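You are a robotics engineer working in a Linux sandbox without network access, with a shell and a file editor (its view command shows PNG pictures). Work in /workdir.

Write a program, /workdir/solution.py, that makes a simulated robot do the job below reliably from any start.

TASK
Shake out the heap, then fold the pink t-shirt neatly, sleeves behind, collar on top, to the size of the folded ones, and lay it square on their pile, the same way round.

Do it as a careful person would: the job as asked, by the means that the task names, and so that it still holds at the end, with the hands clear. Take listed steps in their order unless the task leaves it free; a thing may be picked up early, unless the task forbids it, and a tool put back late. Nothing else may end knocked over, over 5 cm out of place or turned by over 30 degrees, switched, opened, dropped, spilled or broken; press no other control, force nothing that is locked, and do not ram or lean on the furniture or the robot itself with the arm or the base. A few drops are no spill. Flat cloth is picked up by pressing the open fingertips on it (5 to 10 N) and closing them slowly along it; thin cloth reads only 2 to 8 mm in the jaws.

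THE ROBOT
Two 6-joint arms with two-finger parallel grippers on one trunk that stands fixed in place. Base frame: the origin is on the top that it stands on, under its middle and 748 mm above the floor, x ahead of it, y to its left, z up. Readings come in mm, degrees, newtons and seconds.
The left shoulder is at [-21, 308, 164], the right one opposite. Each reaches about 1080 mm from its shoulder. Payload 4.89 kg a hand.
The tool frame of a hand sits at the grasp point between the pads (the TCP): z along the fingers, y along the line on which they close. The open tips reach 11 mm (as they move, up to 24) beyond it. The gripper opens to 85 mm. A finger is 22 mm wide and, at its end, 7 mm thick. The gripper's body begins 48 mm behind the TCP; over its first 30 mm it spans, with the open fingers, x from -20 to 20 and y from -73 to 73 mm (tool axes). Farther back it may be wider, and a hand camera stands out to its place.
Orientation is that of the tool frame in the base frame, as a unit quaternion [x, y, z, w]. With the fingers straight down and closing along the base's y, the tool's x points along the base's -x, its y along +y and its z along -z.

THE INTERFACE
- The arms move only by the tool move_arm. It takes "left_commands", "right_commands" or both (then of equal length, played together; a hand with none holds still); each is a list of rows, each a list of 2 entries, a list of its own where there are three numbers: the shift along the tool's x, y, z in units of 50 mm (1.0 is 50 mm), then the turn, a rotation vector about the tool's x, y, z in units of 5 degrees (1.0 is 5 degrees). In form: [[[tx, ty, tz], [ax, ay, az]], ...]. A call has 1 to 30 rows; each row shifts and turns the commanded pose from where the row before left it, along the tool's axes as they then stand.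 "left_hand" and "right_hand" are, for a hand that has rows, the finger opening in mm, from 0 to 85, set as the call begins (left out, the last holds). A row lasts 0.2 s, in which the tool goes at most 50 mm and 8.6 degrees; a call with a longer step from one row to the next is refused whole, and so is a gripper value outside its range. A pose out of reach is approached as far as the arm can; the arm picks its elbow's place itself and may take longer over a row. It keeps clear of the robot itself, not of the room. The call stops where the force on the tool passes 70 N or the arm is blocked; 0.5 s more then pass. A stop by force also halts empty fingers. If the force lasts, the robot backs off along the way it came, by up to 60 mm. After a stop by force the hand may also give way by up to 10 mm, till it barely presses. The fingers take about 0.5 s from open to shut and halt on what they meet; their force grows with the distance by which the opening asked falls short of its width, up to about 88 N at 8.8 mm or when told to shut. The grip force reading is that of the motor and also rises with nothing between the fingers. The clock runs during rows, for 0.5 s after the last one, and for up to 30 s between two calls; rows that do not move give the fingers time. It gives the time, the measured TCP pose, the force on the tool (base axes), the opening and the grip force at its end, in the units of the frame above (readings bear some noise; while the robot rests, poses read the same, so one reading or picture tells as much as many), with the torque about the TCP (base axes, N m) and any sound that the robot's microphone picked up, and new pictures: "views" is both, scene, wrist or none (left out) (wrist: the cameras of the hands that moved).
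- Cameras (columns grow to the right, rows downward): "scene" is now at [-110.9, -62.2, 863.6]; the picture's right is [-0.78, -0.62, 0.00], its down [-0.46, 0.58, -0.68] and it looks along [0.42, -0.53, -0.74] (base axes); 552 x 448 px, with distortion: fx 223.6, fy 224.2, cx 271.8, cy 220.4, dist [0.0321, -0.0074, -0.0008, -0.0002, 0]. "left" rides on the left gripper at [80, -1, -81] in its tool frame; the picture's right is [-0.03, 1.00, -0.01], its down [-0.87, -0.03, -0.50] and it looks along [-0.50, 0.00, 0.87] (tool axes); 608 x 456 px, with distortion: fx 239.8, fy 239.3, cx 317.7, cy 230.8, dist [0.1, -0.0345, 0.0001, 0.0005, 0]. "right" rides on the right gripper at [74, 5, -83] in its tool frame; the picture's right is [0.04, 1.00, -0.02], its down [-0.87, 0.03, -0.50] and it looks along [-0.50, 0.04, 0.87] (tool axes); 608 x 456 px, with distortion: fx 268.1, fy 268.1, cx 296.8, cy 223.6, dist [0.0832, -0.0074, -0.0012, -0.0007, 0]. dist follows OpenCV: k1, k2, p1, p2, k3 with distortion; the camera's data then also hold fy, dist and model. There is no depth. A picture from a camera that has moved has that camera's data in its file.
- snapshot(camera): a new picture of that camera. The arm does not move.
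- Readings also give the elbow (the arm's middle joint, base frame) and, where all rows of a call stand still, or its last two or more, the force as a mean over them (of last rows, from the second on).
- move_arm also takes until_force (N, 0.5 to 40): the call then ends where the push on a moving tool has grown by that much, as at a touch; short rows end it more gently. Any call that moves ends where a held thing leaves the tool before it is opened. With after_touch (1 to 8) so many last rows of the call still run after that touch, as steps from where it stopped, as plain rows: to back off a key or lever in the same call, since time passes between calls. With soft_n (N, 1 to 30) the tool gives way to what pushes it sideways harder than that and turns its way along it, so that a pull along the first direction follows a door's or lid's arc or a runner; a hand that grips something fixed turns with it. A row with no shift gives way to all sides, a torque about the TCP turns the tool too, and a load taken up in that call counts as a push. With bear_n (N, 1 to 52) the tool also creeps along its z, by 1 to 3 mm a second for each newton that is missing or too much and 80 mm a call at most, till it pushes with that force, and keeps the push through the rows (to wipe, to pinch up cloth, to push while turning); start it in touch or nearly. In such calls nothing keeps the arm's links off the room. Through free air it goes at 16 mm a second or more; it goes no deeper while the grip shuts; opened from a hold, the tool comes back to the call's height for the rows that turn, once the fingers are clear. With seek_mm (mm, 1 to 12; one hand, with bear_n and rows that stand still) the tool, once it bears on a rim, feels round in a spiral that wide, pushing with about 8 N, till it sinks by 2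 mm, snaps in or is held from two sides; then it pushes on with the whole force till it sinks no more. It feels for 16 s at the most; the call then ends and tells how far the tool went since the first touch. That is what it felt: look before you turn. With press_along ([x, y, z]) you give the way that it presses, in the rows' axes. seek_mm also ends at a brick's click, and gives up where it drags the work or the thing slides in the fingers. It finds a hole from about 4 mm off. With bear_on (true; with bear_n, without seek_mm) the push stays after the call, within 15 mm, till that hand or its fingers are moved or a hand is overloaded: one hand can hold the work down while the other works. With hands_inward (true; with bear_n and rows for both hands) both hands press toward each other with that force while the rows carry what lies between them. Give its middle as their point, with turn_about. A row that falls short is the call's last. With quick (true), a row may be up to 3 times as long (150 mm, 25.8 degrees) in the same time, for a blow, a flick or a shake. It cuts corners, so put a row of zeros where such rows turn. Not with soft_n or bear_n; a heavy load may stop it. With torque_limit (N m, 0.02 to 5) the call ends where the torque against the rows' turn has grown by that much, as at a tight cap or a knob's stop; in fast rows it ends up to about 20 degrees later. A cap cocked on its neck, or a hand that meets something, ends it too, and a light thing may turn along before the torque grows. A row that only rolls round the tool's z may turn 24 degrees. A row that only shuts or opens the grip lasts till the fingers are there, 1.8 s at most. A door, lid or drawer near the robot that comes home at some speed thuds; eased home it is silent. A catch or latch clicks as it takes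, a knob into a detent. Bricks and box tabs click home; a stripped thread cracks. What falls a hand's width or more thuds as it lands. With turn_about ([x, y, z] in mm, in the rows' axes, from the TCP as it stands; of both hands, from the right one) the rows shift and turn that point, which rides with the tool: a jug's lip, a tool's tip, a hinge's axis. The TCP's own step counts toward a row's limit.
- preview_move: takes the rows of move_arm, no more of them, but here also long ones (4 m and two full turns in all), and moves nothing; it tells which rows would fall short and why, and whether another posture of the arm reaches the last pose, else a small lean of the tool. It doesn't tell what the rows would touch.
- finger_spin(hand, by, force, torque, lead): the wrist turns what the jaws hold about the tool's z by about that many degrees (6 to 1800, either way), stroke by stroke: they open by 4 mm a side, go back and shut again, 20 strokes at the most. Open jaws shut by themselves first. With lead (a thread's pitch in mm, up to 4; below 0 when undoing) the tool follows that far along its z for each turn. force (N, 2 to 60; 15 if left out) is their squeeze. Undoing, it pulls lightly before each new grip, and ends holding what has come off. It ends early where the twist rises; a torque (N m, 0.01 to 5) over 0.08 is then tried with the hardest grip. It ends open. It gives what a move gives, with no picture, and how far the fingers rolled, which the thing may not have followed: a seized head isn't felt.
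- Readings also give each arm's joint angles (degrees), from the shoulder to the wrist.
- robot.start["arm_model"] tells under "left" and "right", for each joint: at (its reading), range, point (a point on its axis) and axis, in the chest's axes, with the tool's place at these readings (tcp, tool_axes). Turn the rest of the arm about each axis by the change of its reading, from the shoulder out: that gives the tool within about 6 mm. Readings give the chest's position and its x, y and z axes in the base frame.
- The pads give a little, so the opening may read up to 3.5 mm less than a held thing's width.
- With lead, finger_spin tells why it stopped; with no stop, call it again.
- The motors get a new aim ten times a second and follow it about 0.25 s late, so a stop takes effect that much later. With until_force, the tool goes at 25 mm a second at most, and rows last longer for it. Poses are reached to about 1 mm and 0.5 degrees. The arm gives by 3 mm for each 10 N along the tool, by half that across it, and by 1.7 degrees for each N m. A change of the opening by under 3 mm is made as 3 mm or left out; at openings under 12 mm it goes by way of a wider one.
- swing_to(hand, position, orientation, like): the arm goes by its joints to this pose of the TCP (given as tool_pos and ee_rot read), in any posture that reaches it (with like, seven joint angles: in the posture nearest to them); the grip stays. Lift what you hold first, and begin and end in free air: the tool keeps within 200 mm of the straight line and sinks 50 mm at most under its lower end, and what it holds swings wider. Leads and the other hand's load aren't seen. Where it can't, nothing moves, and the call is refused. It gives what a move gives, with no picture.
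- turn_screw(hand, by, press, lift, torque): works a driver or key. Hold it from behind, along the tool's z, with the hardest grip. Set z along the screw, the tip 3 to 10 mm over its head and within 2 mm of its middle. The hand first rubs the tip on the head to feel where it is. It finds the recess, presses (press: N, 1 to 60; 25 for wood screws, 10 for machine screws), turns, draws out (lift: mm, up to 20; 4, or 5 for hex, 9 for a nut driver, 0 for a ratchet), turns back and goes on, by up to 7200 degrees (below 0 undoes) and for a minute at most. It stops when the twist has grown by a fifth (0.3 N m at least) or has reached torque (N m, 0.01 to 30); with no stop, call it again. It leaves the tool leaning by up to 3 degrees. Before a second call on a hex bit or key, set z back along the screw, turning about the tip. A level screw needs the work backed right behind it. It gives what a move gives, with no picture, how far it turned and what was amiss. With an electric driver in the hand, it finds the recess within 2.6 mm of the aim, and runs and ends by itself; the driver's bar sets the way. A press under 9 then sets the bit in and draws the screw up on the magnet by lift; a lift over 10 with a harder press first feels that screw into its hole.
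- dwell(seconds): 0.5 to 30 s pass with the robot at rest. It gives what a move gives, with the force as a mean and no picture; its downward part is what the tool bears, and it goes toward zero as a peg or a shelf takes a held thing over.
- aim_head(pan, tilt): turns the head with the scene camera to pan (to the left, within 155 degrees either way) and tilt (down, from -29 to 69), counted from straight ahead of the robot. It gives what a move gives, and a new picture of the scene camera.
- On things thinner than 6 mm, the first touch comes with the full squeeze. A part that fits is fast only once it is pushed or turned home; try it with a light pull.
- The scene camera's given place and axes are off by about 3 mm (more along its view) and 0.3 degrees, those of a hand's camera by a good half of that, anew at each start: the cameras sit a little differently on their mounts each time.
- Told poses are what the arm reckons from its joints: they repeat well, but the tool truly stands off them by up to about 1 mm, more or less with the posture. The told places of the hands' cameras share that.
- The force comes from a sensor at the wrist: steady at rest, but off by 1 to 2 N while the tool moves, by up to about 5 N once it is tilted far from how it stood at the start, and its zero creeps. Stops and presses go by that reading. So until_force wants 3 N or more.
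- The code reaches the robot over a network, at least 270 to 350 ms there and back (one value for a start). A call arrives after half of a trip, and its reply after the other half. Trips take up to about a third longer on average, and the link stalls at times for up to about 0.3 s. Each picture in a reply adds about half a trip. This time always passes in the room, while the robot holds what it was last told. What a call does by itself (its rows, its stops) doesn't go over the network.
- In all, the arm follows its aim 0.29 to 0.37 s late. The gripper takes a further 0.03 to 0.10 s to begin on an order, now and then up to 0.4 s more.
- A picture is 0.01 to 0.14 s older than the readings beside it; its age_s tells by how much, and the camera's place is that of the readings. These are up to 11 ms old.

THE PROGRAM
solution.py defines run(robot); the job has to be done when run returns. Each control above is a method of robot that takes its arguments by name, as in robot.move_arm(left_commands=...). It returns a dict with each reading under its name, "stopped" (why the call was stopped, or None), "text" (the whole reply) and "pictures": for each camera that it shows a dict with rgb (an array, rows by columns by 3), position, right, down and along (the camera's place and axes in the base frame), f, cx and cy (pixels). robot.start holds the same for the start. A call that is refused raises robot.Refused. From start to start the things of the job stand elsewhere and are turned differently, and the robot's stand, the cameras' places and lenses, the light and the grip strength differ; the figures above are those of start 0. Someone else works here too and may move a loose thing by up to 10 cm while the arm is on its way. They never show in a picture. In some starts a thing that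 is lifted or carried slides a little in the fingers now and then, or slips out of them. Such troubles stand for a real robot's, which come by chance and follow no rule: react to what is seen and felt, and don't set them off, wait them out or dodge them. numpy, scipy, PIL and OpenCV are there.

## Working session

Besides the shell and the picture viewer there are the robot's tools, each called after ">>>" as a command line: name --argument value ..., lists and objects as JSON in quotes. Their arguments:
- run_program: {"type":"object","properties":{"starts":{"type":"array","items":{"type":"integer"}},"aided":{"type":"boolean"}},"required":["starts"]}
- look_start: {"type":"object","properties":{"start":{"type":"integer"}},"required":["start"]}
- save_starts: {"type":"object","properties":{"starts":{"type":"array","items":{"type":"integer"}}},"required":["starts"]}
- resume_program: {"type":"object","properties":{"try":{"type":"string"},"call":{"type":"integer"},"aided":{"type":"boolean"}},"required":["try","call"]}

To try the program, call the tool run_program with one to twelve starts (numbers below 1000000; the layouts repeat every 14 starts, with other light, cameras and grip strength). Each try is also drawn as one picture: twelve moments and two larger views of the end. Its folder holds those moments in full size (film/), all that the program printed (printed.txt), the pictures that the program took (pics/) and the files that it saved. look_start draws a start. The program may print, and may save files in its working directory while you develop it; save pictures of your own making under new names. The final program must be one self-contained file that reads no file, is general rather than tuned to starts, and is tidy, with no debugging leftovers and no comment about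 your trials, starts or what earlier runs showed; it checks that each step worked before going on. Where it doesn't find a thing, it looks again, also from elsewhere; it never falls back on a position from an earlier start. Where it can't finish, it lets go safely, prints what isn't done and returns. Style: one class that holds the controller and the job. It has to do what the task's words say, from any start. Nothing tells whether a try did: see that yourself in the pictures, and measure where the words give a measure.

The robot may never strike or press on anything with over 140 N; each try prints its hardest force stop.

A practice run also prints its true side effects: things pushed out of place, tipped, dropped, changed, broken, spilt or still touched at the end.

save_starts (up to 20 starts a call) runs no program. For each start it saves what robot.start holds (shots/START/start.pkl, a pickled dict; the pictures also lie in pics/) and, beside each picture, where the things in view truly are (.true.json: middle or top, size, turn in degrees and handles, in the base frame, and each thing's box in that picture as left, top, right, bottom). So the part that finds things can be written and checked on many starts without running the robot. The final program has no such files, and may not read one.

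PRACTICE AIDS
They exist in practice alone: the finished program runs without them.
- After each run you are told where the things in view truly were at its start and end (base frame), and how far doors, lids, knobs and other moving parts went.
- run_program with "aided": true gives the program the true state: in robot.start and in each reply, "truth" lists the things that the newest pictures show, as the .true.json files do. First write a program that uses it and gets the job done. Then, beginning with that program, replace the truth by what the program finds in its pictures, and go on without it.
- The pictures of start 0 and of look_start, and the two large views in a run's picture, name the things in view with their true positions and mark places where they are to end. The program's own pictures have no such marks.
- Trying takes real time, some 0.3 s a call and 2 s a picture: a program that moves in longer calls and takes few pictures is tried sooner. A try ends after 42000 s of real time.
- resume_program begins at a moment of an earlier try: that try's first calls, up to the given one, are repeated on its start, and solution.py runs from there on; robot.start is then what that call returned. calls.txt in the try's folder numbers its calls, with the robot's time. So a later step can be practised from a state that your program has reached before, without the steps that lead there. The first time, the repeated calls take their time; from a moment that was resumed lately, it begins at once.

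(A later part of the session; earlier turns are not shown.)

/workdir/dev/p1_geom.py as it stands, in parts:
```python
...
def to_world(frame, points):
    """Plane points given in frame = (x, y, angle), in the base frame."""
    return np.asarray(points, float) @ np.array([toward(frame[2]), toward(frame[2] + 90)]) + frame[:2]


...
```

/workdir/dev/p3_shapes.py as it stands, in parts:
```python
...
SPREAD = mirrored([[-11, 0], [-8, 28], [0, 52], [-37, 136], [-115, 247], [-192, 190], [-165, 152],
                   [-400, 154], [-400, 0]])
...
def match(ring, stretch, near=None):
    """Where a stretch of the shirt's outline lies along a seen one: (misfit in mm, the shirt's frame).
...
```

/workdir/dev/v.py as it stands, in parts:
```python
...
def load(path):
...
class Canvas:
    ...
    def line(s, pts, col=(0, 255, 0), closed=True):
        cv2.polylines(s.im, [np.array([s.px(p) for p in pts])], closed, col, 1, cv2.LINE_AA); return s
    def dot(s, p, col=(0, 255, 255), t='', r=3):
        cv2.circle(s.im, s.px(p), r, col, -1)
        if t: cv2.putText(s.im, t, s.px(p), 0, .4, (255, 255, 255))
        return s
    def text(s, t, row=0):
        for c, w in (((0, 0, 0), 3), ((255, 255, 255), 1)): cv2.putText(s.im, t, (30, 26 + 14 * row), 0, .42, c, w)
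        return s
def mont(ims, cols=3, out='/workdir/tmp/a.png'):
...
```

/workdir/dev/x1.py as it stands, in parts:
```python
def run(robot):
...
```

>>> run_program --starts '[0,1,2,3,8,12]' --aided true

```text
start 0: the program ran to its end; ended at 88 s after 25 calls; force stops 0; side effects: none; picture: runs/006_start0/film.png
truly, at the start (base frame, mm): pink t-shirt middle [313.0, -429.0, 23.0], its own corners (two of the hem, then the upper outer ends) [[319.0, -508.0, -7.0], [309.0, -435.0, -7.0], [410.0, -377.0, -7.0], [237.0, -485.0, -7.0]], the middle of its top edge [334.0, -344.0, -3.0], 20% lying open
truly, at the end (base frame, mm): pink t-shirt middle [374.0, -67.0, 4.0], its own corners (two of the hem, then the upper outer ends) [[434.0, 159.0, -7.0], [527.0, -23.0, 12.0], [467.0, -222.0, -2.0], [238.0, -4.0, 25.0]], the middle of its top edge [332.0, -86.0, 16.0], 52% lying open

start 1: the program ran to its end; ended at 89 s after 25 calls; force stops 0; side effects: none; picture: runs/006_start1/film.png
truly, at the start (base frame, mm): pink t-shirt middle [371.0, -324.0, 28.0], its own corners (two of the hem, then the upper outer ends) [[369.0, -403.0, -2.0], [366.0, -330.0, -2.0], [473.0, -282.0, -3.0], [289.0, -372.0, -3.0]], the middle of its top edge [400.0, -242.0, 1.0], 21% lying open
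truly, at the end (base frame, mm): pink t-shirt middle [376.0, -35.0, 8.0], its own corners (two of the hem, then the upper outer ends) [[380.0, 207.0, -2.0], [492.0, 64.0, 22.0], [507.0, -167.0, 3.0], [251.0, -17.0, 30.0]], the middle of its top edge [323.0, -58.0, 22.0], 57% lying open

start 2: the program ran to its end; ended at 85 s after 25 calls; force stops 0; side effects: none; picture: runs/006_start2/film.png
truly, at the start (base frame, mm): pink t-shirt middle [406.0, -269.0, 28.0], its own corners (two of the hem, then the upper outer ends) [[429.0, -345.0, -2.0], [404.0, -276.0, -2.0], [491.0, -198.0, -3.0], [344.0, -340.0, -3.0]], the middle of its top edge [409.0, -182.0, 1.0], 21% lying open
truly, at the end (base frame, mm): pink t-shirt middle [389.0, -109.0, 5.0], its own corners (two of the hem, then the upper outer ends) [[368.0, 122.0, 1.0], [593.0, -12.0, -2.0], [556.0, -243.0, 6.0], [142.0, -140.0, 0.0]], the middle of its top edge [346.0, -117.0, 15.0], 69% lying open

start 3: the program ran to its end; ended at 90 s after 25 calls; force stops 0; side effects: none; picture: runs/006_start3/film.png
truly, at the start (base frame, mm): pink t-shirt middle [396.0, -392.0, 25.0], its own corners (two of the hem, then the upper outer ends) [[393.0, -472.0, -5.0], [391.0, -399.0, -5.0], [498.0, -352.0, -6.0], [314.0, -440.0, -6.0]], the middle of its top edge [426.0, -311.0, -2.0], 20% lying open
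truly, at the end (base frame, mm): pink t-shirt middle [398.0, -136.0, 4.0], its own corners (two of the hem, then the upper outer ends) [[444.0, 101.0, -5.0], [613.0, -122.0, -5.0], [507.0, -276.0, 6.0], [224.0, -92.0, -5.0]], the middle of its top edge [350.0, -125.0, 9.0], 57% lying open

start 8: the program ran to its end; ended at 93 s after 25 calls; force stops 0; side effects: none; picture: runs/006_start8/film.png
truly, at the start (base frame, mm): pink t-shirt middle [303.0, -522.0, 27.0], its own corners (two of the hem, then the upper outer ends) [[319.0, -599.0, -4.0], [301.0, -529.0, -4.0], [394.0, -459.0, -4.0], [235.0, -587.0, -4.0]], the middle of its top edge [314.0, -435.0, 0.0], 20% lying open
truly, at the end (base frame, mm): pink t-shirt middle [410.0, -161.0, 8.0], its own corners (two of the hem, then the upper outer ends) [[445.0, 75.0, 0.0], [527.0, -76.0, 26.0], [533.0, -310.0, 8.0], [251.0, -119.0, 35.0]], the middle of its top edge [388.0, -226.0, 22.0], 58% lying open

start 12: the program ran to its end; ended at 86 s after 25 calls; force stops 0; side effects: none; picture: runs/006_start12/film.png
truly, at the start (base frame, mm): pink t-shirt middle [273.0, -410.0, 22.0], its own corners (two of the hem, then the upper outer ends) [[268.0, -489.0, -8.0], [269.0, -417.0, -8.0], [377.0, -373.0, -8.0], [190.0, -455.0, -8.0]], the middle of its top edge [306.0, -330.0, -4.0], 21% lying open
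truly, at the end (base frame, mm): pink t-shirt middle [352.0, -104.0, 1.0], its own corners (two of the hem, then the upper outer ends) [[328.0, 141.0, -8.0], [562.0, -25.0, -8.0], [511.0, -240.0, -1.0], [173.0, -118.0, -8.0]], the middle of its top edge [316.0, -118.0, 19.0], 66% lying open
```

```bash
cd /workdir/runs/006_start1 && ls . pics | tr '\n' ' ' && cut -c1-210 log.txt | head -120
```

```text
.: calls.txt film film.png log.txt n004_floor.pkl n007_pile.pkl n008_look.pkl n016_look.pkl n016_place.pkl n016_shoulders.pkl n025_look.pkl pics printed.txt solution.py  pics: 000_left.json 000_left.png 000_right.json 000_right.png 000_scene.json 000_scene.png 001_scene.json 001_scene.png 002_left.json 002_left.png 002_right.json 002_right.png 006_left.json 006_left.png 006_right.json 006_right.png 008_right.json 008_right.png 009_right.json 009_right.png 010_left.json 010_left.png 010_right.json 010_right.png 013_right.json 013_right.png 022_left.json 022_left.png 022_right.json 022_right.png 024_left.json 024_left.png 024_right.json 024_right.png 030_scene.json 030_scene.png 031_scene.json 031_scene.png 032_scene.json 032_scene.png 034_left.json 034_left.png 034_right.json 034_right.png [2 t=4.4 real=5] rows=8 {'left_hand': 85.0, 'right_hand': 85.0, 'views': 'wrist'} 
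     left [330, 121, 520, 0, 27, 0] F [0.0, 0.0, -0.1] gap 85.1 0.1 j [22, 4, 0, 57, 36, 80, 20]
     right [380, -330, 520, 0, 18, 0] F [0.1, 0.1, 0.6] gap 85.1 0.1 j [-6, -7, 0, 68, 43, 92, -6]
      T c [371, -324, 28] own [[369, -403, -2], [366, -330, -2], [473, -282, -3], [289, -372, -3]] neck [400, -242, 1] open 0.21 top 107.0
[3 t=9.9 real=11] rows=15 {'left_hand': 36, 'right_hand': 36} 
     left [330, 250, 521, 0, 0, 0] F [0.3, -0.4, -0.1] gap 36.5 0.0 j [7, -20, 0, 79, 59, 90, 7]
     right [419, 1, 42, 0, 0, 0] F [-0.3, 0.2, 0.4] gap 36.1 0.1 j [35, 22, 0, 113, 134, 90, 36]
      T c [371, -324, 28] own [[369, -403, -2], [366, -330, -2], [473, -282, -3], [289, -372, -3]] neck [400, -242, 1] open 0.21 top 107.0
[4 t=13.3 real=14] rows=12 {'bear_n': 7.0} 
     right [419, 1, 19, 0, 0, 0] F [-0.4, -1.8, 10.0] gap 36.5 1.2 j [36, 24, 0, 114, 138, 90, 36]
      T c [371, -324, 28] own [[369, -403, -2], [366, -330, -2], [473, -282, -3], [289, -372, -3]] neck [400, -242, 1] open 0.21 top 107.0
NOTE 4 floor {'floor': -1.6, 'table': [686.0, -489.0, -1.0]}
[5 t=16.4 real=18] rows=9 {'right_hand': 85.0, 'left_hand': 85.0, 'views': 'wrist'} 
     left [30, 120, 700, 0, 0, 0] F [0.6, 0.3, -0.2] gap 84.7 0.1 j [69, 0, 0, 26, 26, 90, 69]
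     right [419, 0, 245, 0, 0, 0] F [-0.6, 0.4, 0.1] gap 85.1 0.0 j [35, 8, 0, 97, 104, 90, 36]
      T c [371, -324, 28] own [[369, -403, -2], [366, -330, -2], [473, -282, -3], [289, -372, -3]] neck [400, -242, 1] open 0.21 top 107.0
[6 t=19.4 real=21] rows=8 {'views': 'wrist'} 
     right [164, 231, 290, 0, 28, 0] F [0.7, 0.5, 0.6] gap 85.1 0.0 j [60, 26, 0, 67, 78, 66, 57]
      T c [371, -324, 28] own [[369, -403, -2], [366, -330, -2], [473, -282, -3], [289, -372, -3]] neck [400, -242, 1] open 0.21 top 107.0
[7 t=21.3 real=23] rows=4 {'views': 'wrist'} 
     right [264, 133, 290, 0, 38, -10] F [1.1, 1.3, 1.0] gap 85.1 0.0 j [43, 17, 0, 80, 75, 57, 37]
      T c [371, -324, 28] own [[369, -403, -2], [366, -330, -2], [473, -282, -3], [289, -372, -3]] neck [400, -242, 1] open 0.21 top 107.0
NOTE 7 pile {'frame': [202.0, 226.0, 2.0], 'size': [0.97, 1.01], 'z': 26.75, 'contrast': 0.5, 'band': 0.06}
[8 t=25.8 real=28] rows=15 {'left_hand': 85.0, 'right_hand': 85.0, 'views': 'wrist'} 
     left [376, -111, 451, -90, 0, 0] F [0.0, -0.2, 0.1] gap 84.7 0.1 j [47, 18, 0, 53, 71, 90, -44]
     right [378, -409, 451, 90, 0, 0] F [-1.0, 0.3, 0.1] gap 85.1 0.0 j [-23, -24, 0, 93, 69, 90, -113]
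      T c [371, -324, 28] own [[369, -403, -2], [366, -330, -2], [473, -282, -3], [289, -372, -3]] neck [400, -242, 1] open 0.21 top 107.0
NOTE 8 look {'cloth': {'middle': [373.0, -328.0], 'area': 27864.0, 'print': [], 'whole': True}}
NOTE 8 plan {'cost': 0.28, 'first': {'right': [468.0, -286.0, 24.0, 96.0, 0.0, 0.0]}, 'last': {'right': [465.0, 236.0, 36.0, 182.0, 0.0, 0.0]}}
[9 t=29.8 real=31] rows=13 {} 
     left [350, 470, 449, -90, 0, 0] F [0.0, -0.5, -0.3] gap 84.7 0.0 j [-37, -28, 0, 95, 67, 90, -127]
      T c [371, -324, 28] own [[369, -403, -2], [366, -330, -2], [473, -282, -3], [289, -372, -3]] neck [400, -242, 1] open 0.21 top 107.0
[10 t=32.4 real=34] rows=8 {'views': 'wrist'} 
     right [468, -284, 141, 96, 0, 0] F [-0.3, 0.1, 0.7] gap 85.1 0.0 j [0, -4, 0, 125, 122, 90, -96]
      T c [371, -324, 28] own [[369, -403, -2], [366, -330, -2], [473, -282, -3], [289, -372, -3]] neck [400, -242, 1] open 0.21 top 107.0
[11 t=34.6 real=47] rows=5 {'right_hand': 45} 
     right [469, -287, 24, 96, 0, 0] F [-0.9, 0.3, 1.5] gap 45.2 0.6 j [0, 10, 0, 133, 144, 90, -96]
      T c [372, -323, 27] own [[369, -403, -2], [367, -330, -2], [474, -281, -3], [289, -372, -3]] neck [400, -242, 1] open 0.21 top 106.0
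[12 t=36.2 real=78] rows=3 {'bear_n': 7.0} 
     right [469, -287, 22, 96, 0, 0] F [-0.9, -0.3, 4.6] gap 45.2 0.9 j [0, 11, 0, 133, 144, 90, -96]
      T c [372, -323, 27] own [[369, -403, -2], [367, -330, -2], [473, -282, -2], [289, -372, -3]] neck [400, -242, 1] open 0.21 top 106.0
[13 t=37.9 real=108] rows=1 {'right_hand': 0, 'bear_n': 7.0} 
     right [469, -287, 24, 96, 0, 0] F [-0.6, 0.0, 4.5] gap 3.0 50.2 j [0, 10, 0, 133, 144, 90, -96]
      T c [378, -322, 26] own [[369, -403, -2], [374, -329, -3], [468, -277, 9], [289, -372, -3]] neck [402, -240, 1] open 0.21 top 104.0
[14 t=43.5 real=201] rows=23 {} 
     right [465, 236, 34, 182, 0, 0] F [-0.3, -0.5, 0.3] gap 3.0 49.8 j [48, 47, 0, 70, 117, 90, -134]
      T c [449, 30, 12] own [[478, -126, 2], [451, -41, -2], [456, 235, 18], [329, -147, 3]] neck [365, 107, -2] open 0.42 top 60.0
[15 t=46.1 real=223] rows=7 {'right_hand': 30} 
     right [464, 271, 113, 182, 0, 0] F [0.1, 0.6, 0.1] gap 30.0 0.0 j [50, 47, 0, 58, 105, 90, -132]
      T c [449, 29, 12] own [[478, -126, 2], [451, -41, -2], [457, 247, 10], [329, -147, 3]] neck [365, 107, -2] open 0.42 top 59.0
[16 t=49.9 real=227] rows=14 {'left_hand': 85.0, 'right_hand': 85.0, 'views': 'wrist'} 
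     left [474, 156, 450, -90, 0, 0] F [0.1, 0.2, -0.1] gap 84.7 0.1 j [17, -1, 0, 76, 75, 90, -74]
     right [474, -145, 450, 90, 0, 0] F [0.0, 1.1, -0.1] gap 85.1 0.1 j [18, 0, 0, 75, 75, 90, -72]
      T c [449, 29, 12] own [[478, -126, 2], [451, -41, -2], [457, 247, 10], [329, -147, 3]] neck [365, 107, -2] open 0.42 top 59.0
NOTE 16 look {'cloth': {'middle': [427.0, 19.0], 'area': 58524.0, 'print': [], 'whole': True}}
NOTE 16 shoulders {'misfit': 2.14, 'frame': [361.0, 111.0, 148.0], 'edges': [[[323.0, -25.0], [-0.98, 0.17]], [[409.0, 201.0], [-0.93, -0.37]]]}
NOTE 16 place {'frame': [320.0, -210.0, -111.0], 'room': 5.0}
NOTE 16 plan {'cost': 41.42, 'first': {'right': [337.0, -27.0, 24.0, 80.0, 0.0, 0.0], 'left': [422.0, 206.0, 24.0, 112.0, 0.0, 0.0]}, 'last': {'right': [226.0, -121.0, 43.0, -21.0, -4.0, -21.0], 'left': [449.0,
[17 t=56.9 real=234] rows=27 {'views': 'wrist'} 
     left [422, 205, 142, 112, 0, 0] F [0.4, -0.4, 0.2] gap 84.7 0.1 j [12, -5, 0, 126, 121, 90, 124]
     right [336, -28, 141, 80, 0, 0] F [0.1, 0.4, 1.0] gap 85.1 0.1 j [39, 4, 0, 118, 121, 90, -41]
      T c [449, 29, 12] own [[478, -126, 2], [451, -41, -2], [457, 247, 10], [329, -147, 3]] neck [365, 107, -2] open 0.42 top 59.0
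[18 t=59.2 real=244] rows=5 {'right_hand': 36, 'left_hand': 36} 
     left [422, 206, 24, 112, 0, 0] F [0.2, -0.7, 0.9] gap 35.7 0.0 j [12, 9, 0, 135, 144, 90, 124]
     right [337, -26, 24, 80, 0, 0] F [-0.2, 0.3, 0.7] gap 36.1 0.0 j [39, 16, 0, 125, 141, 90, -41]
      T c [449, 30, 11] own [[478, -126, 2], [451, -41, -2], [457, 247, 10], [329, -147, 3]] neck [365, 107, -2] open 0.42 top 59.0
[19 t=60.8 real=264] rows=3 {'bear_n': 7.0} 
     left [422, 205, 21, 112, -1, 0] F [-0.5, 0.7, 7.2] gap 36.1 0.7 j [12, 10, 0, 135, 145, 90, 124]
     right [337, -26, 21, 80, 0, 0] F [-0.5, -0.8, 7.2] gap 36.1 0.8 j [39, 16, 0, 126, 142, 90, -41]
      T c [449, 30, 11] own [[478, -126, 2], [451, -41, -2], [457, 248, 11], [329, -147, 3]] neck [365, 107, -2] open 0.42 top 59.0
[20 t=66.8 real=363] rows=1 {'right_hand': 0, 'left_hand': 0, 'bear_n': 7.0} 
     left [423, 205, 22, 112, -1, 0] F [2.0, 0.0, 7.0] gap 4.2 6.0 j [12, 10, 0, 135, 145, 90, 124]
     right [337, -26, 22, 80, 0, 0] F [1.3, 1.0, 7.0] gap 2.7 49.6 j [39, 16, 0, 126, 142, 90, -41]
      T c [445, 30, 11] own [[478, -126, 1], [451, -41, -2], [452, 253, 8], [316, -142, 2]] neck [360, 110, -2] open 0.42 top 59.0
[21 t=72.8 real=446] rows=25 {'views': 'scene'} 
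     left [525, -8, 484, -21, 10, 9] F [-0.1, 0.4, -0.7] gap 3.4 5.2 j [25, 24, 0, 38, 58, 77, 4]
     right [302, 76, 486, -21, -17, -28] F [0.6, 0.8, -0.4] gap 2.7 50.4 j [47, -10, 0, 92, 114, 84, 69]
      T c [410, 39, 333] own [[329, 43, 103], [468, 50, 206], [554, -31, 412], [298, 152, 393]] neck [383, 88, 382] open 0.17 top 479.0
[22 t=75.5 real=484] rows=8 {'views': 'scene', 'quick': True} 
     left [524, -10, 488, -21, 10, 9] F [-0.2, -0.1, 0.2] gap 3.4 5.3 j [26, 25, 0, 37, 57, 78, 4]
     right [300, 75, 488, -21, -17, -28] F [0.4, 1.2, -0.2] gap 2.7 50.6 j [47, -10, 0, 91, 113, 84, 70]
      T c [409, 38, 336] own [[327, 42, 106], [474, 46, 208], [553, -32, 416], [296, 151, 396]] neck [381, 87, 385] open 0.17 top 483.0
[23 t=81.5 real=571] rows=24 {'views': 'scene'} 
     left [450, -206, 44, -21, -3, -25] F [0.9, -0.4, -0.3] gap 3.4 5.3 j [53, 54, 0, 54, 89, 107, 35]
     right [228, -120, 43, -21, -5, -21] F [0.6, 1.3, 0.0] gap 2.7 49.8 j [24, -10, 0, 160, 164, 73, 47]
      T c [376, -36, 10] own [[380, 207, -2], [492, 64, 22], [504, -169, 3], [253, -20, 31]] neck [322, -60, 25] open 0.57 top 48.0
[24 t=84.3 real=588] rows=7 {'right_hand': 30, 'left_hand': 30} 
     left [438, -238, 124, -21, 0, 0] F [0.3, -0.2, -0.5] gap 29.6 0.1 j [50, 40, 0, 68, 108, 90, 29]
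     right [216, -152, 124, -21, 0, 0] F [-0.1, 0.2, -0.5] gap 30.0 0.0 j [34, -22, 0, 141, 119, 90, 55]
      T c [376, -35, 8] own [[380, 207, -2], [492, 64, 22], [507, -167, 3], [251, -17, 30]] neck [323, -58, 22] open 0.57 top 46.0
[25 t=88.5 real=592] rows=16 {'left_hand': 85.0, 'right_hand': 85.0, 'views': 'wrist'} 
     left [392, 127, 450, -90, 0, 0] F [0.4, -0.6, -0.7] gap 84.7 0.0 j [24, -7, 0, 81, 74, 90, -67]
     right [391, -174, 449, 90, 0, 0] F [-0.6, 0.4, 0.4] gap 84.7 0.0 j [18, -12, 0, 85, 74, 90, -72]
      T c [376, -35, 8] own [[380, 207, -2], [492, 64, 22], [507, -167, 3], [251, -17, 30]] neck [323, -58, 22] open 0.57 top 46.0
NOTE 25 look {'cloth': {'middle': [378.0, -2.0], 'area': 82552.0, 'print': [], 'whole': True}}
Traceback (most recent call last):
  File "solution.py", line 763, in run
    frame = vec(collar[:2], heading(collar[:2] - hem))
                ~~~~~~^^^^
TypeError: 'NoneType' object is not subscriptable
```

View /workdir/runs/006_start1/film.png

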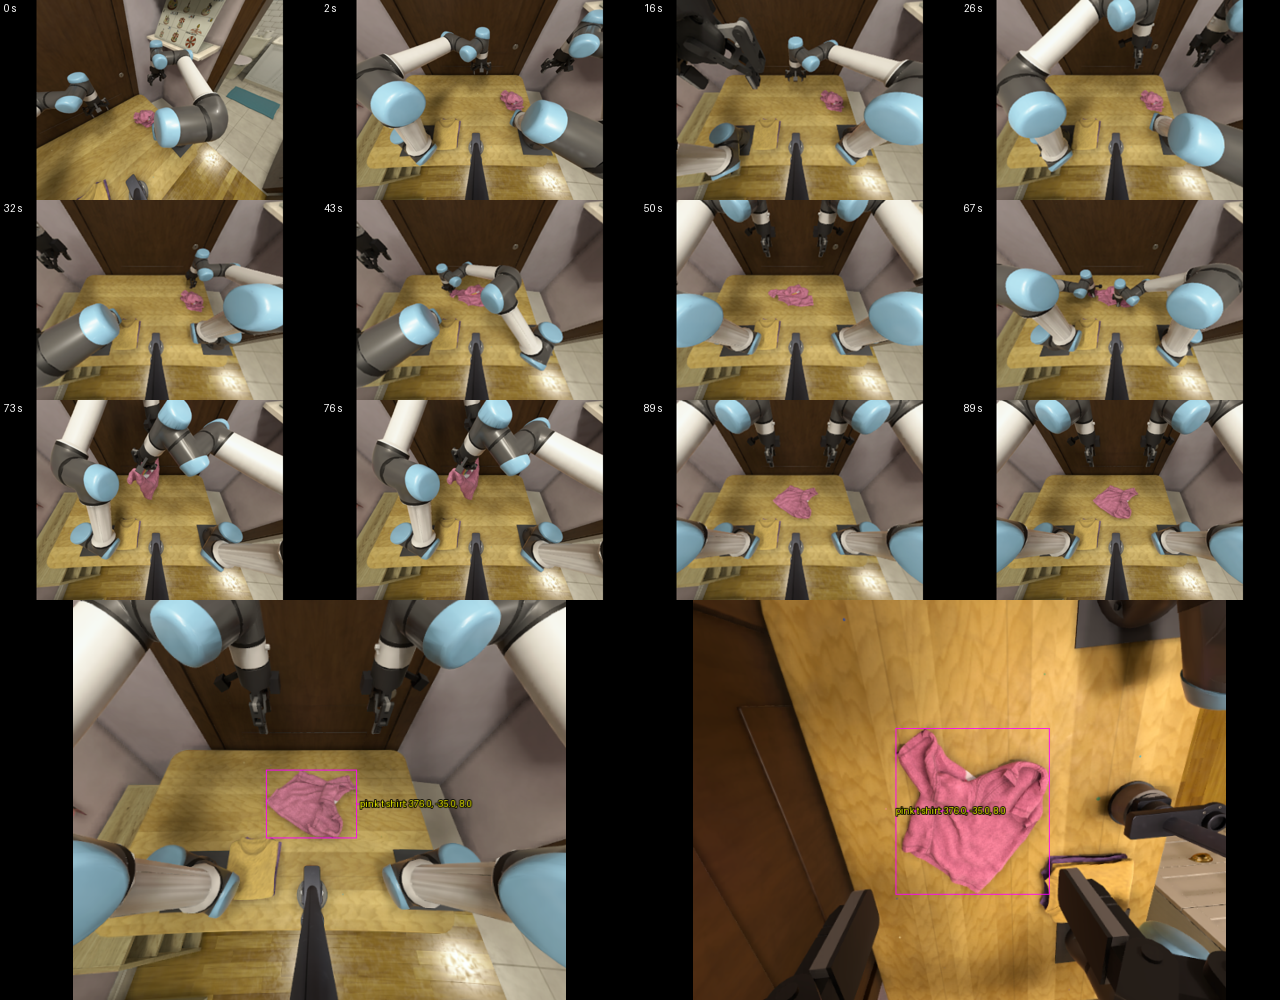

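```bash
cd /workdir/dev && cat >> v.py <<'E'
def note(run, name):
    return pickle.load(open(sorted(glob.glob(f'/workdir/runs/{run}/n*{name}*.pkl'))[0], 'rb'))
def truths(run):
    import re
    out = {}; n = 0
    for l in open(f'/workdir/runs/{run}/log.txt'):
        m = re.match(r'\[(\d+) t=', l)
        if m: n = int(m.group(1))
        m = re.match(r'\s+T c (\[.*?\]) own (\[.*\]) neck (\[.*?\]) open', l)
        if m: out[n] = [np.array(eval(g)) for g in m.groups()]
    return out
E
python3 - <<'E'
from v import *
ims=[]
for k in (0,1,2,3,8,12):
    r=f'006_start{k}'
    d=note(r,'016_look'); s=note(r,'shoulders')['kw']; m=d['kw']['cloth']['middle']
    c=Canvas(d['pics'],d['state']['floor']+4,x=(m[0]-200,m[0]+200),y=(m[1]-290,m[1]+310),mm=1.0)
    c.line(d['kw']['cloth']['outline']); c.line(to_world(s['frame'],SPREAD),(0,0,255))
    for e in s['edges']: c.dot(e[0])
    T=truths(r)[16]
    for i,p in enumerate(T[1]): c.dot(p,(255,255,0),str(i))
    c.dot(T[2],(255,255,0),'n').text(f"{k} {s['misfit']:.1f}")
    ims.append(c)
mont(ims,2)
E
```

```text
(no output)
```

View /workdir/tmp/a.png

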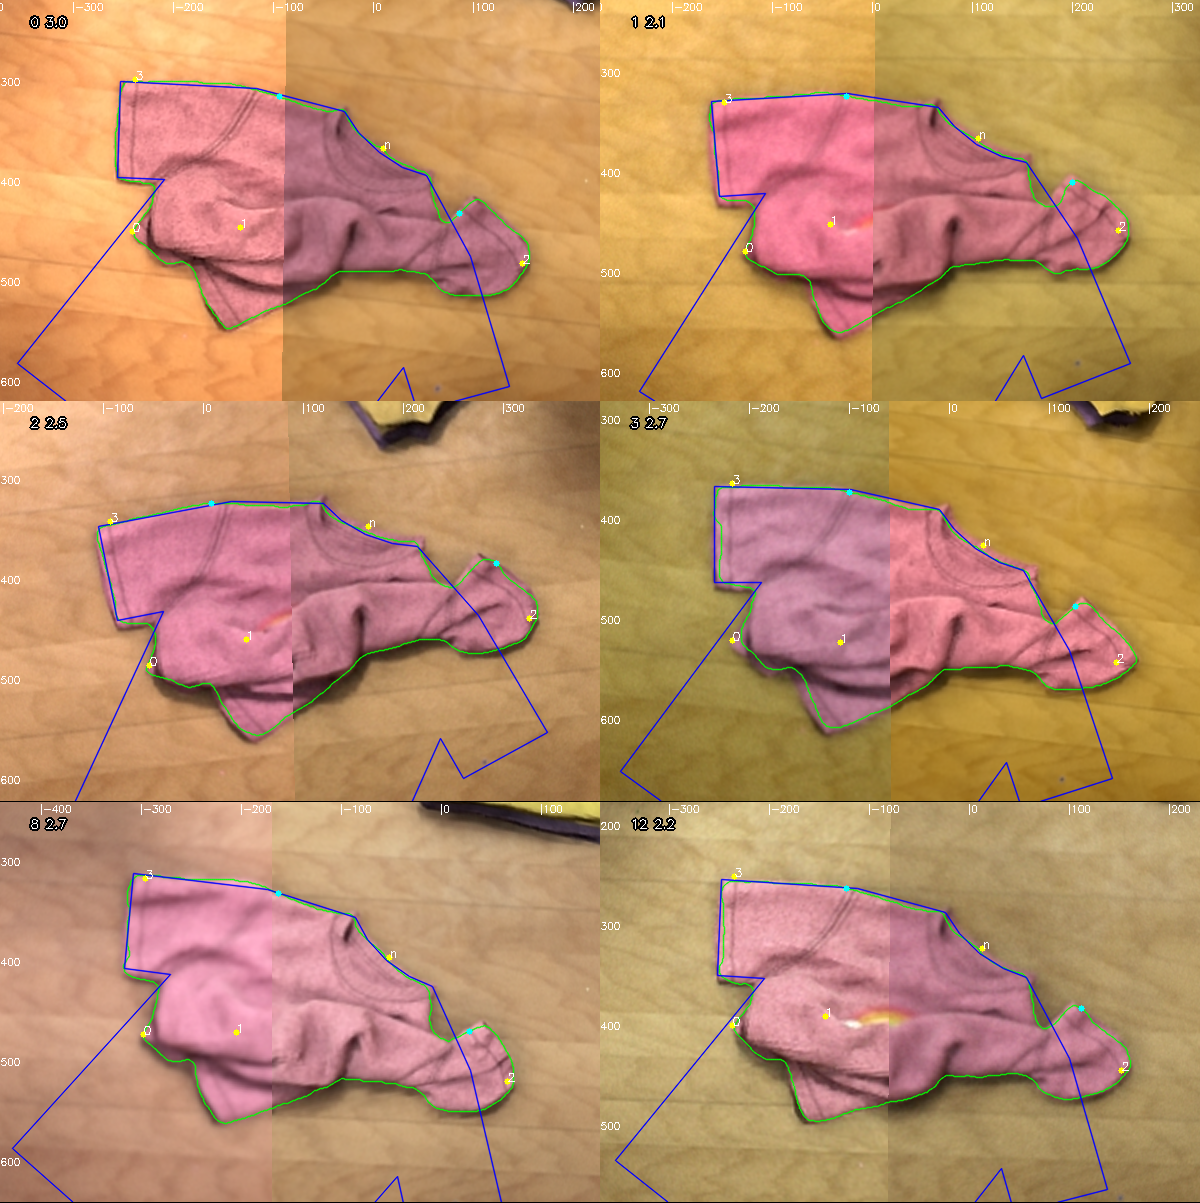

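```bash
cd /workdir/dev && cat e3.py | cut -c1-200; ls ../runs/005_start1/pics | grep png | tr '\n' ' '; python3 - <<'E'
from v import *
ims=[]
for k in (1,2):
    r=f'006_start{k}'
    d=note(r,'008_look'); m=d['kw']['cloth']['middle']
    for p in d['pics']:
        c=Canvas(p,d['state']['floor']+4,x=(m[0]-140,m[0]+160),y=(m[1]-150,m[1]+150),mm=0.7)
        c.line(d['kw']['cloth']['outline'])
        T=truths(r)[8]
        for i,p in enumerate(T[1]): c.dot(p,(255,255,0),str(i))
        c.dot(T[2],(255,255,0),'n')
        ims.append(c)
    p=load(r+'/pics/013_right')
    ims.append(Canvas(p,2,x=(m[0]-140,m[0]+160),y=(m[1]-150,m[1]+150),mm=0.7))
mont(ims,3)
E
```

```text
def truth(b, name="pink"):
    for t in b.last["truth"]:
        if name in t["name"]:
            return t
def pinch(b, spots, zt, gap=45):
    b.go({h: (V(p[0], p[1], 170), R) for h, (p, R) in spots.items()}, {h: (V(p[0], p[1], zt + 32), R) for h, (p, R) in spots.items()}, grip={h: gap for h in spots})
    b.play({h: [b.pose(h)] * 5 for h in spots}, bear_n=7, tag="press", views="wrist")
    b.play({h: [b.pose(h)] * 1 for h in spots}, grip={h: 0 for h in spots}, bear_n=7, tag="shut", views="wrist")
def head(b):
    try: b.call("aim_head", pan=-5, tilt=52)
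    except b.robot.Refused: pass
def run(robot):
    b = Base(robot)
    T = truth(b)
    k = {406: 2, 423: 7, 371: 1, 305: 4, 375: 5, 326: 9}[int(T["centre"][0])]
    h0, h1, s0, s1 = [V(*c) for c in T["own_corners"]]
    c = V(*T["centre"]); zt = h0[2] - 1
    head(b)
    if k in (2, 7):
        yl, yr = (45, 0) if k == 2 else (-45, 0)
        pinch(b, {"left": (s0, down(yl)), "right": (s1 - V(6, 0, 0), down(yr))}, zt)
        b.go({"left": (s0 + V(0, 60, 200), None), "right": (s1 + V(0, 0, 200), None)},
             {"left": (V(450, 100, 520), down(-90 if k == 7 else 0)), "right": (V(450, -280, 520), down(0))}, views="both")
        for w in (420, 450, 480):
            b.go({"left": (V(450, -280 + w, 520), None), "right": (None, None)}, views="scene")
            if abs(b.last["left_contact_force"][1]) > 4: break
        L, Rr = b.pose("left")[0], b.pose("right")[0]
        at = lambda x, z, **kw: dict({"left": (V(x, L[1], z), None), "right": (V(x, Rr[1], z), None)}, **kw)
        if k == 2:
            b.go(*[at(450, 430), at(450, 430), at(450, 540), at(450, 540)] * 2, step=140, quick=True, views="scene")
        b.go(at(680, 450), views="scene")
        b.go(at(640, 330), at(450, 130), at(260, 45), step=35, views="scene")
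        b.grip(left=60, right=60)
        b.go(at(260, 200), {"left": (V(400, 350, 400), down(0)), "right": (V(480, -60, 480), down(0, 20))}, views="both")
    elif k in (1, 4):
        b.go({"right": (V(c[0] + 80, c[1] - 80, 470), down(0, 20, 15))})
        pinch(b, {"left": (s0, down(-45))}, zt)
        d = V(0, 1, 0) if k == 1 else V(0.45, 0.89, 0)
        for a in (120, 240, 330, 420, 510):
            b.go({"left": (s0 + d * a + V(0, 0, 70), None), "right": (V(c[0] + 80, c[1] - 80 + a * .3, 470), None)}, step=30, views="both")
    elif k == 5:
        b.go({"left": (V(400, 300, 300), down(0))})
        pinch(b, {"right": (s0, down(45))}, zt)
        b.go({"right": (V(430, -250, 620), None), "left": (V(430, 300, 300), down(-90, -70))}, views="both")
        b.go(*[{"right": (V(430, -250, z), None)} for z in (540, 540, 640, 640) * 2], step=140, quick=True)
        b.snap("left")
        b.go({"left": (V(480, 380, 500), down(0, 20, -20)), "right": (V(430, -380, 560), None)}, {"right": (V(430, -250, 300), None)}, {"right": (V(430, 0, 80), None)}, {"right": (V(430, 180, 45), Non
        b.grip(right=60)
        b.go({"right": (V(430, 180, 200), None)}, {"right": (V(480, -60, 480), down(0, 20))}, views="both")
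    else:
        b.go({"left": (V(400, 300, 300), down(0)), "right": (V(c[0], c[1], 160), down(0))}, {"right": (V(c[0], c[1], 35), down(0))}, grip={"right": 85})
        b.go({"right": (V(c[0] + 100, c[1] + 250, 35), None)}, step=25)
        b.go({"right": (V(c[0] + 100, c[1] + 250, 200), None)}, {"right": (V(c[0] + 150, c[1] + 250, 250), down(0, 20))}, views="both")
000_left.png 000_right.png 000_scene.png 001_scene.png 004_left.png 006_left.png 007_left.png 007_right.png 007_scene.png 008_left.png 008_right.png 008_scene.png 009_left.png 009_right.png 009_scene.png 010_left.png 010_right.png 010_scene.png 011_left.png 011_right.png 011_scene.png Traceback (most recent call last):
  File "<stdin>", line 13, in <module>
  File "/workdir/dev/v.py", line 11, in load
    d = rd(path + '.json'); d['rgb'] = np.array(Image.open(path + '.png').convert('RGB'))
  File "/workdir/dev/v.py", line 10, in <lambda>
    rd = lambda f: {k: (np.array(v) if isinstance(v, list) else v) for k, v in json.load(open(f)).items()}
                                                                                         ~~~~^^^
FileNotFoundError: [Errno 2] No such file or directory: '/workdir/runs/006_start2/pics/013_right.json'
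```

View /workdir/tmp/a.png

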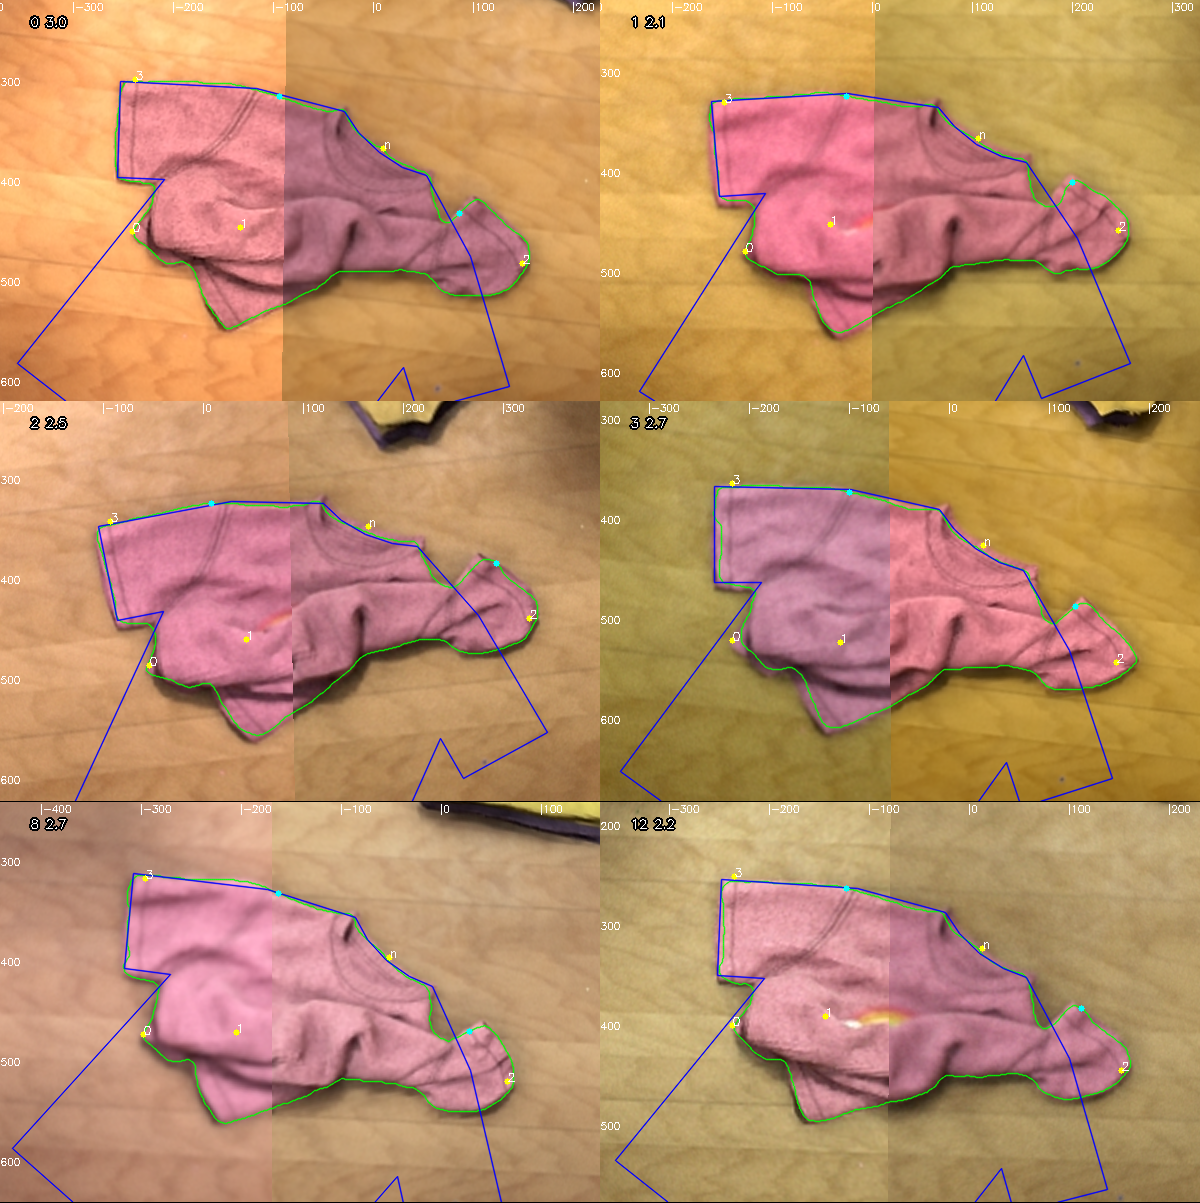

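```bash
cd /workdir/dev && python3 - <<'E'
from v import *
ims=[]
r='006_start1'
d=note(r,'008_look'); m=d['kw']['cloth']['middle']
for p in d['pics']+[load(r+'/pics/013_right')]:
    c=Canvas(p,d['state']['floor']+4,x=(m[0]-140,m[0]+160),y=(m[1]-150,m[1]+150),mm=0.7)
    T=truths(r)[8]
    for i,p in enumerate(T[1]): c.dot(p,(255,255,0),str(i),2)
    c.dot(T[2],(255,255,0),'n',2)
    ims.append(c)
for f,x,y in (('005_start1/pics/011_right',430,90),('005_start1/pics/011_left',430,90),('005_start4/pics/011_right',500,0)):
    ims.append(Canvas(load(f),2,x=(x-214,x+214),y=(y-214,y+214),mm=1))
for k in (1,2,3):
    r=f'006_start{k}'
    f=sorted(glob.glob(f'/workdir/runs/{r}/pics/*left.png'))[-2]
    x,y=truths(r)[16][1][2][:2]+[-20,-60]
    ims.append(Canvas(load(f),2,x=(x-107,x+107),y=(y-107,y+107),mm=.5))
mont(ims,3)
E
```

```text
(no output)
```

View /workdir/tmp/a.png

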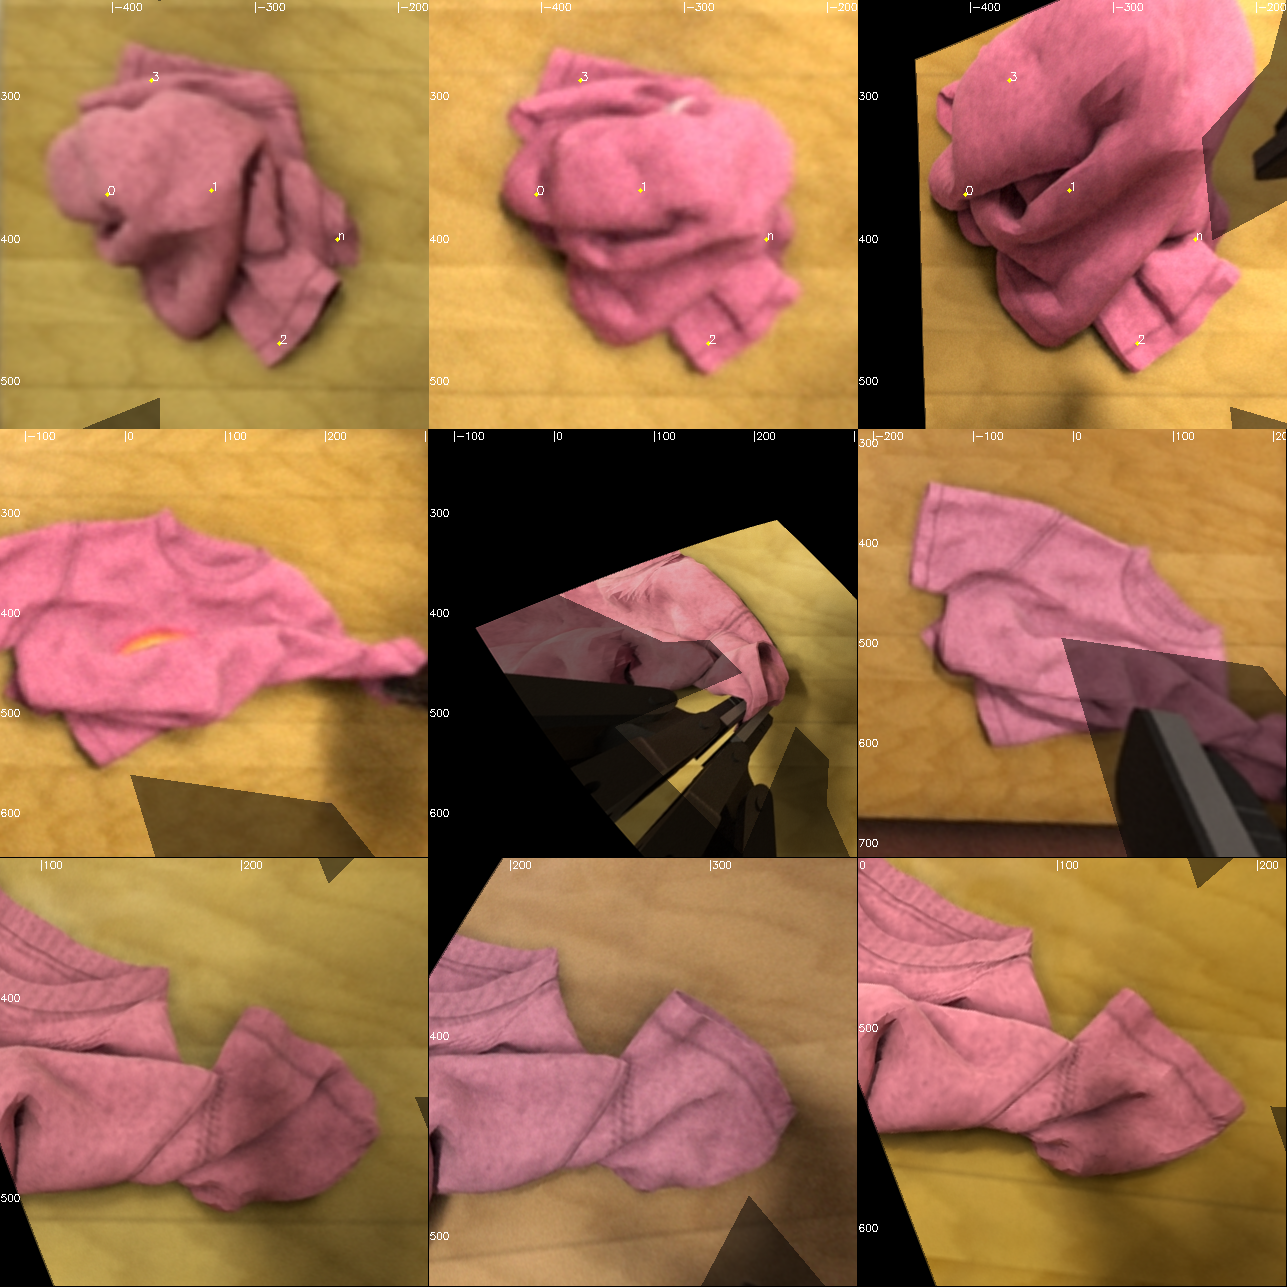

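```bash
cd /workdir/dev && cat > sl.py <<'E'
"""sl.py name mm run... : maps of a look note"""
from v import *
name, mm = sys.argv[1], float(sys.argv[2]); ims=[]
for r in sys.argv[3:]:
  for f in sorted(glob.glob(f'/workdir/runs/{r}/n{name}*.pkl')):
    d=pickle.load(open(f,'rb')); r_=f.split('/')[-2]; n=int(os.path.basename(f)[1:4])
    if not d['kw'].get('cloth'): continue
    o=d['kw']['cloth']['outline']; m=(o.max(0)+o.min(0))/2
    c=Canvas(d['pics'],d['state']['floor']+4,x=(m[0]-210*mm,m[0]+210*mm),y=(m[1]-210*mm,m[1]+210*mm),mm=mm)
    if not os.environ.get('NOLINE'): c.line(o)
    T=truths(r_).get(n)
    if T is not None and T[1].size:
        for i,p in enumerate(T[1]): c.dot(p,(255,255,0),str(i),2)
    c.text(f"{r_} {n} A={d['kw']['cloth']['area']/1000:.0f} pr={len(d['kw']['cloth']['print'])}")
    ims.append(c)
mont(ims,int(os.environ.get('COLS',3)))
E
python3 sl.py 025_look 1.2 '006_*'; grep -h "^\[2[02] t" -A3 ../runs/006_*/log.txt | cut -c1-150
```

```text
[20 t=64.9 real=273] rows=1 {'right_hand': 0, 'left_hand': 0, 'bear_n': 7.0} 
     left [444, 96, 17, 125, 0, 0] F [0.9, 0.4, 7.1] gap 2.7 88.7 j [25, 19, 0, 122, 142, 90, 149]
     right [329, -97, 18, 72, 0, 0] F [0.9, -1.5, 8.2] gap 2.0 87.8 j [32, 10, 0, 135, 146, 90, -41]
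      T c [435, -73, 4] own [[449, -240, -7], [445, -132, -7], [471, 146, 0], [288, -227, -7]] neck [360, 11, -7] open 0.42 top 41.0
--
[22 t=74.5 real=438] rows=8 {'views': 'scene', 'quick': True} 
     left [506, -43, 485, -27, 11, 8] F [-1.3, -0.2, -1.0] gap 2.4 87.3 j [29, 27, 0, 34, 56, 78, 2]
     right [329, 47, 485, -27, -20, -26] F [0.2, 0.0, -2.0] gap 2.0 87.8 j [43, -11, 0, 93, 114, 85, 71]
      T c [414, 7, 336] own [[341, -14, 102], [490, -27, 220], [523, -54, 406], [358, 113, 365]] neck [410, 49, 391] open 0.16 top 483.0
--
[20 t=66.8 real=363] rows=1 {'right_hand': 0, 'left_hand': 0, 'bear_n': 7.0} 
     left [423, 205, 22, 112, -1, 0] F [2.0, 0.0, 7.0] gap 4.2 6.0 j [12, 10, 0, 135, 145, 90, 124]
     right [337, -26, 22, 80, 0, 0] F [1.3, 1.0, 7.0] gap 2.7 49.6 j [39, 16, 0, 126, 142, 90, -41]
      T c [445, 30, 11] own [[478, -126, 1], [451, -41, -2], [452, 253, 8], [316, -142, 2]] neck [360, 110, -2] open 0.42 top 59.0
--
[22 t=75.5 real=484] rows=8 {'views': 'scene', 'quick': True} 
     left [524, -10, 488, -21, 10, 9] F [-0.2, -0.1, 0.2] gap 3.4 5.3 j [26, 25, 0, 37, 57, 78, 4]
     right [300, 75, 488, -21, -17, -28] F [0.4, 1.2, -0.2] gap 2.7 50.6 j [47, -10, 0, 91, 113, 84, 70]
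      T c [409, 38, 336] own [[327, 42, 106], [474, 46, 208], [553, -32, 416], [296, 151, 396]] neck [381, 87, 385] open 0.17 top 483.0
--
[20 t=65.0 real=319] rows=1 {'right_hand': 0, 'left_hand': 0, 'bear_n': 7.0} 
     left [397, 108, 17, 70, -1, 0] F [0.0, -1.3, 7.3] gap 4.1 12.5 j [26, 15, 0, 130, 145, 90, 96]
     right [276, -125, 17, 78, 0, 0] F [-1.0, -1.5, 7.1] gap 1.9 32.4 j [32, 4, 0, 144, 147, 90, -45]
      T c [394, -71, 5] own [[402, -234, -7], [390, -141, -8], [435, 157, -8], [250, -233, -7]] neck [320, 15, -8] open 0.42 top 49.0
--
[22 t=72.7 real=438] rows=8 {'views': 'scene', 'quick': True} 
     left [499, -60, 490, -14, 9, 10] F [-0.4, -0.2, -0.1] gap 3.6 11.5 j [31, 26, 0, 36, 60, 77, 16]
     right [249, 3, 490, -14, -14, -29] F [1.8, -0.3, 0.2] gap 1.9 32.6 j [42, -23, 0, 100, 108, 78, 60]
      T c [376, -27, 335] own [[285, -22, 107], [523, -29, 204], [545, -67, 428], [193, 3, 391]] neck [362, 22, 380] open 0.19 top 478.0
--
[20 t=62.4 real=283] rows=1 {'right_hand': 0, 'left_hand': 0, 'bear_n': 7.0} 
     left [396, 287, 22, 62, 0, 0] F [1.9, -1.5, 8.5] gap 2.9 57.6 j [0, 2, 0, 144, 146, 90, 61]
     right [339, 11, 22, 94, 0, 0] F [2.1, 0.5, 9.2] gap 3.1 58.2 j [42, 20, 0, 120, 141, 90, -52]
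      T c [431, 106, 10] own [[488, -47, -2], [457, 49, -2], [423, 334, -3], [333, -90, 0]] neck [336, 168, -2] open 0.41 top 54.0
--
[22 t=70.8 real=436] rows=8 {'views': 'scene', 'quick': True} 
     left [560, -62, 489, -17, 10, 20] F [1.6, 1.9, -0.9] gap 2.9 57.6 j [25, 30, 0, 33, 62, 68, 8]
     right [294, 20, 488, -17, -15, -29] F [0.7, 0.2, -1.5] gap 3.1 58.0 j [41, -18, 0, 97, 110, 79, 61]
      T c [424, -20, 345] own [[319, -26, 120], [558, -28, 197], [599, -76, 430], [230, 74, 428]] neck [404, 21, 376] open 0.17 top 484.0
--
[20 t=67.1 real=383] rows=1 {'right_hand': 0, 'left_hand': 0, 'bear_n': 7.0} 
     left [501, 131, 19, 109, 0, 0] F [1.5, 0.2, 6.7] gap 3.2 21.0 j [19, 21, 0, 118, 140, 90, 128]
     right [386, -102, 19, 77, 0, 0] F [0.9, -0.5, 7.5] gap 4.3 5.4 j [27, 14, 0, 130, 144, 90, -49]
      T c [498, -48, 6] own [[520, -216, -5], [522, -108, -6], [539, 170, -6], [356, -211, -5]] neck [422, 38, -5] open 0.42 top 44.0
--
[22 t=76.5 real=532] rows=8 {'views': 'scene', 'quick': True} 
     left [548, -130, 486, -32, 4, 14] F [0.5, 0.5, -0.9] gap 3.2 20.0 j [33, 39, 0, 18, 61, 76, 2]
     right [344, -6, 485, -32, -22, -24] F [-0.3, -1.5, -0.4] gap 3.2 56.2 j [37, -17, 0, 97, 112, 84, 70]
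      T c [444, -66, 338] own [[355, -57, 111], [574, -120, 207], [586, -155, 408], [309, 65, 402]] neck [420, -19, 376] open 0.17 top 479.0
--
[20 t=70.0 real=341] rows=1 {'right_hand': 0, 'left_hand': 0, 'bear_n': 7.0} 
     left [482, 34, 21, 108, 0, 0] F [-0.5, 0.5, 7.5] gap 2.4 37.0 j [29, 26, 0, 111, 137, 90, 137]
     right [345, -166, 21, 67, 0, 0] F [-0.8, -0.1, 2.9] gap 2.4 37.0 j [21, 5, 0, 141, 146, 90, -46]
      T c [458, -139, 11] own [[472, -297, 4], [470, -204, -4], [507, 67, 0], [310, -291, 5]] neck [388, -48, -3] open 0.4 top 60.0
--
[22 t=79.2 real=479] rows=8 {'views': 'scene', 'quick': True} 
     left [555, -126, 492, -24, 3, 15] F [-0.4, -0.1, -1.0] gap 2.4 36.9 j [32, 38, 0, 19, 63, 75, 10]
     right [355, -38, 492, -24, -19, -27] F [-0.4, 0.4, -1.3] gap 2.4 36.7 j [29, -20, 0, 98, 108, 76, 56]
      T c [452, -80, 344] own [[383, -73, 111], [541, -70, 223], [587, -169, 431], [323, 45, 400]] neck [458, -21, 416] open 0.19 top 495.0
```

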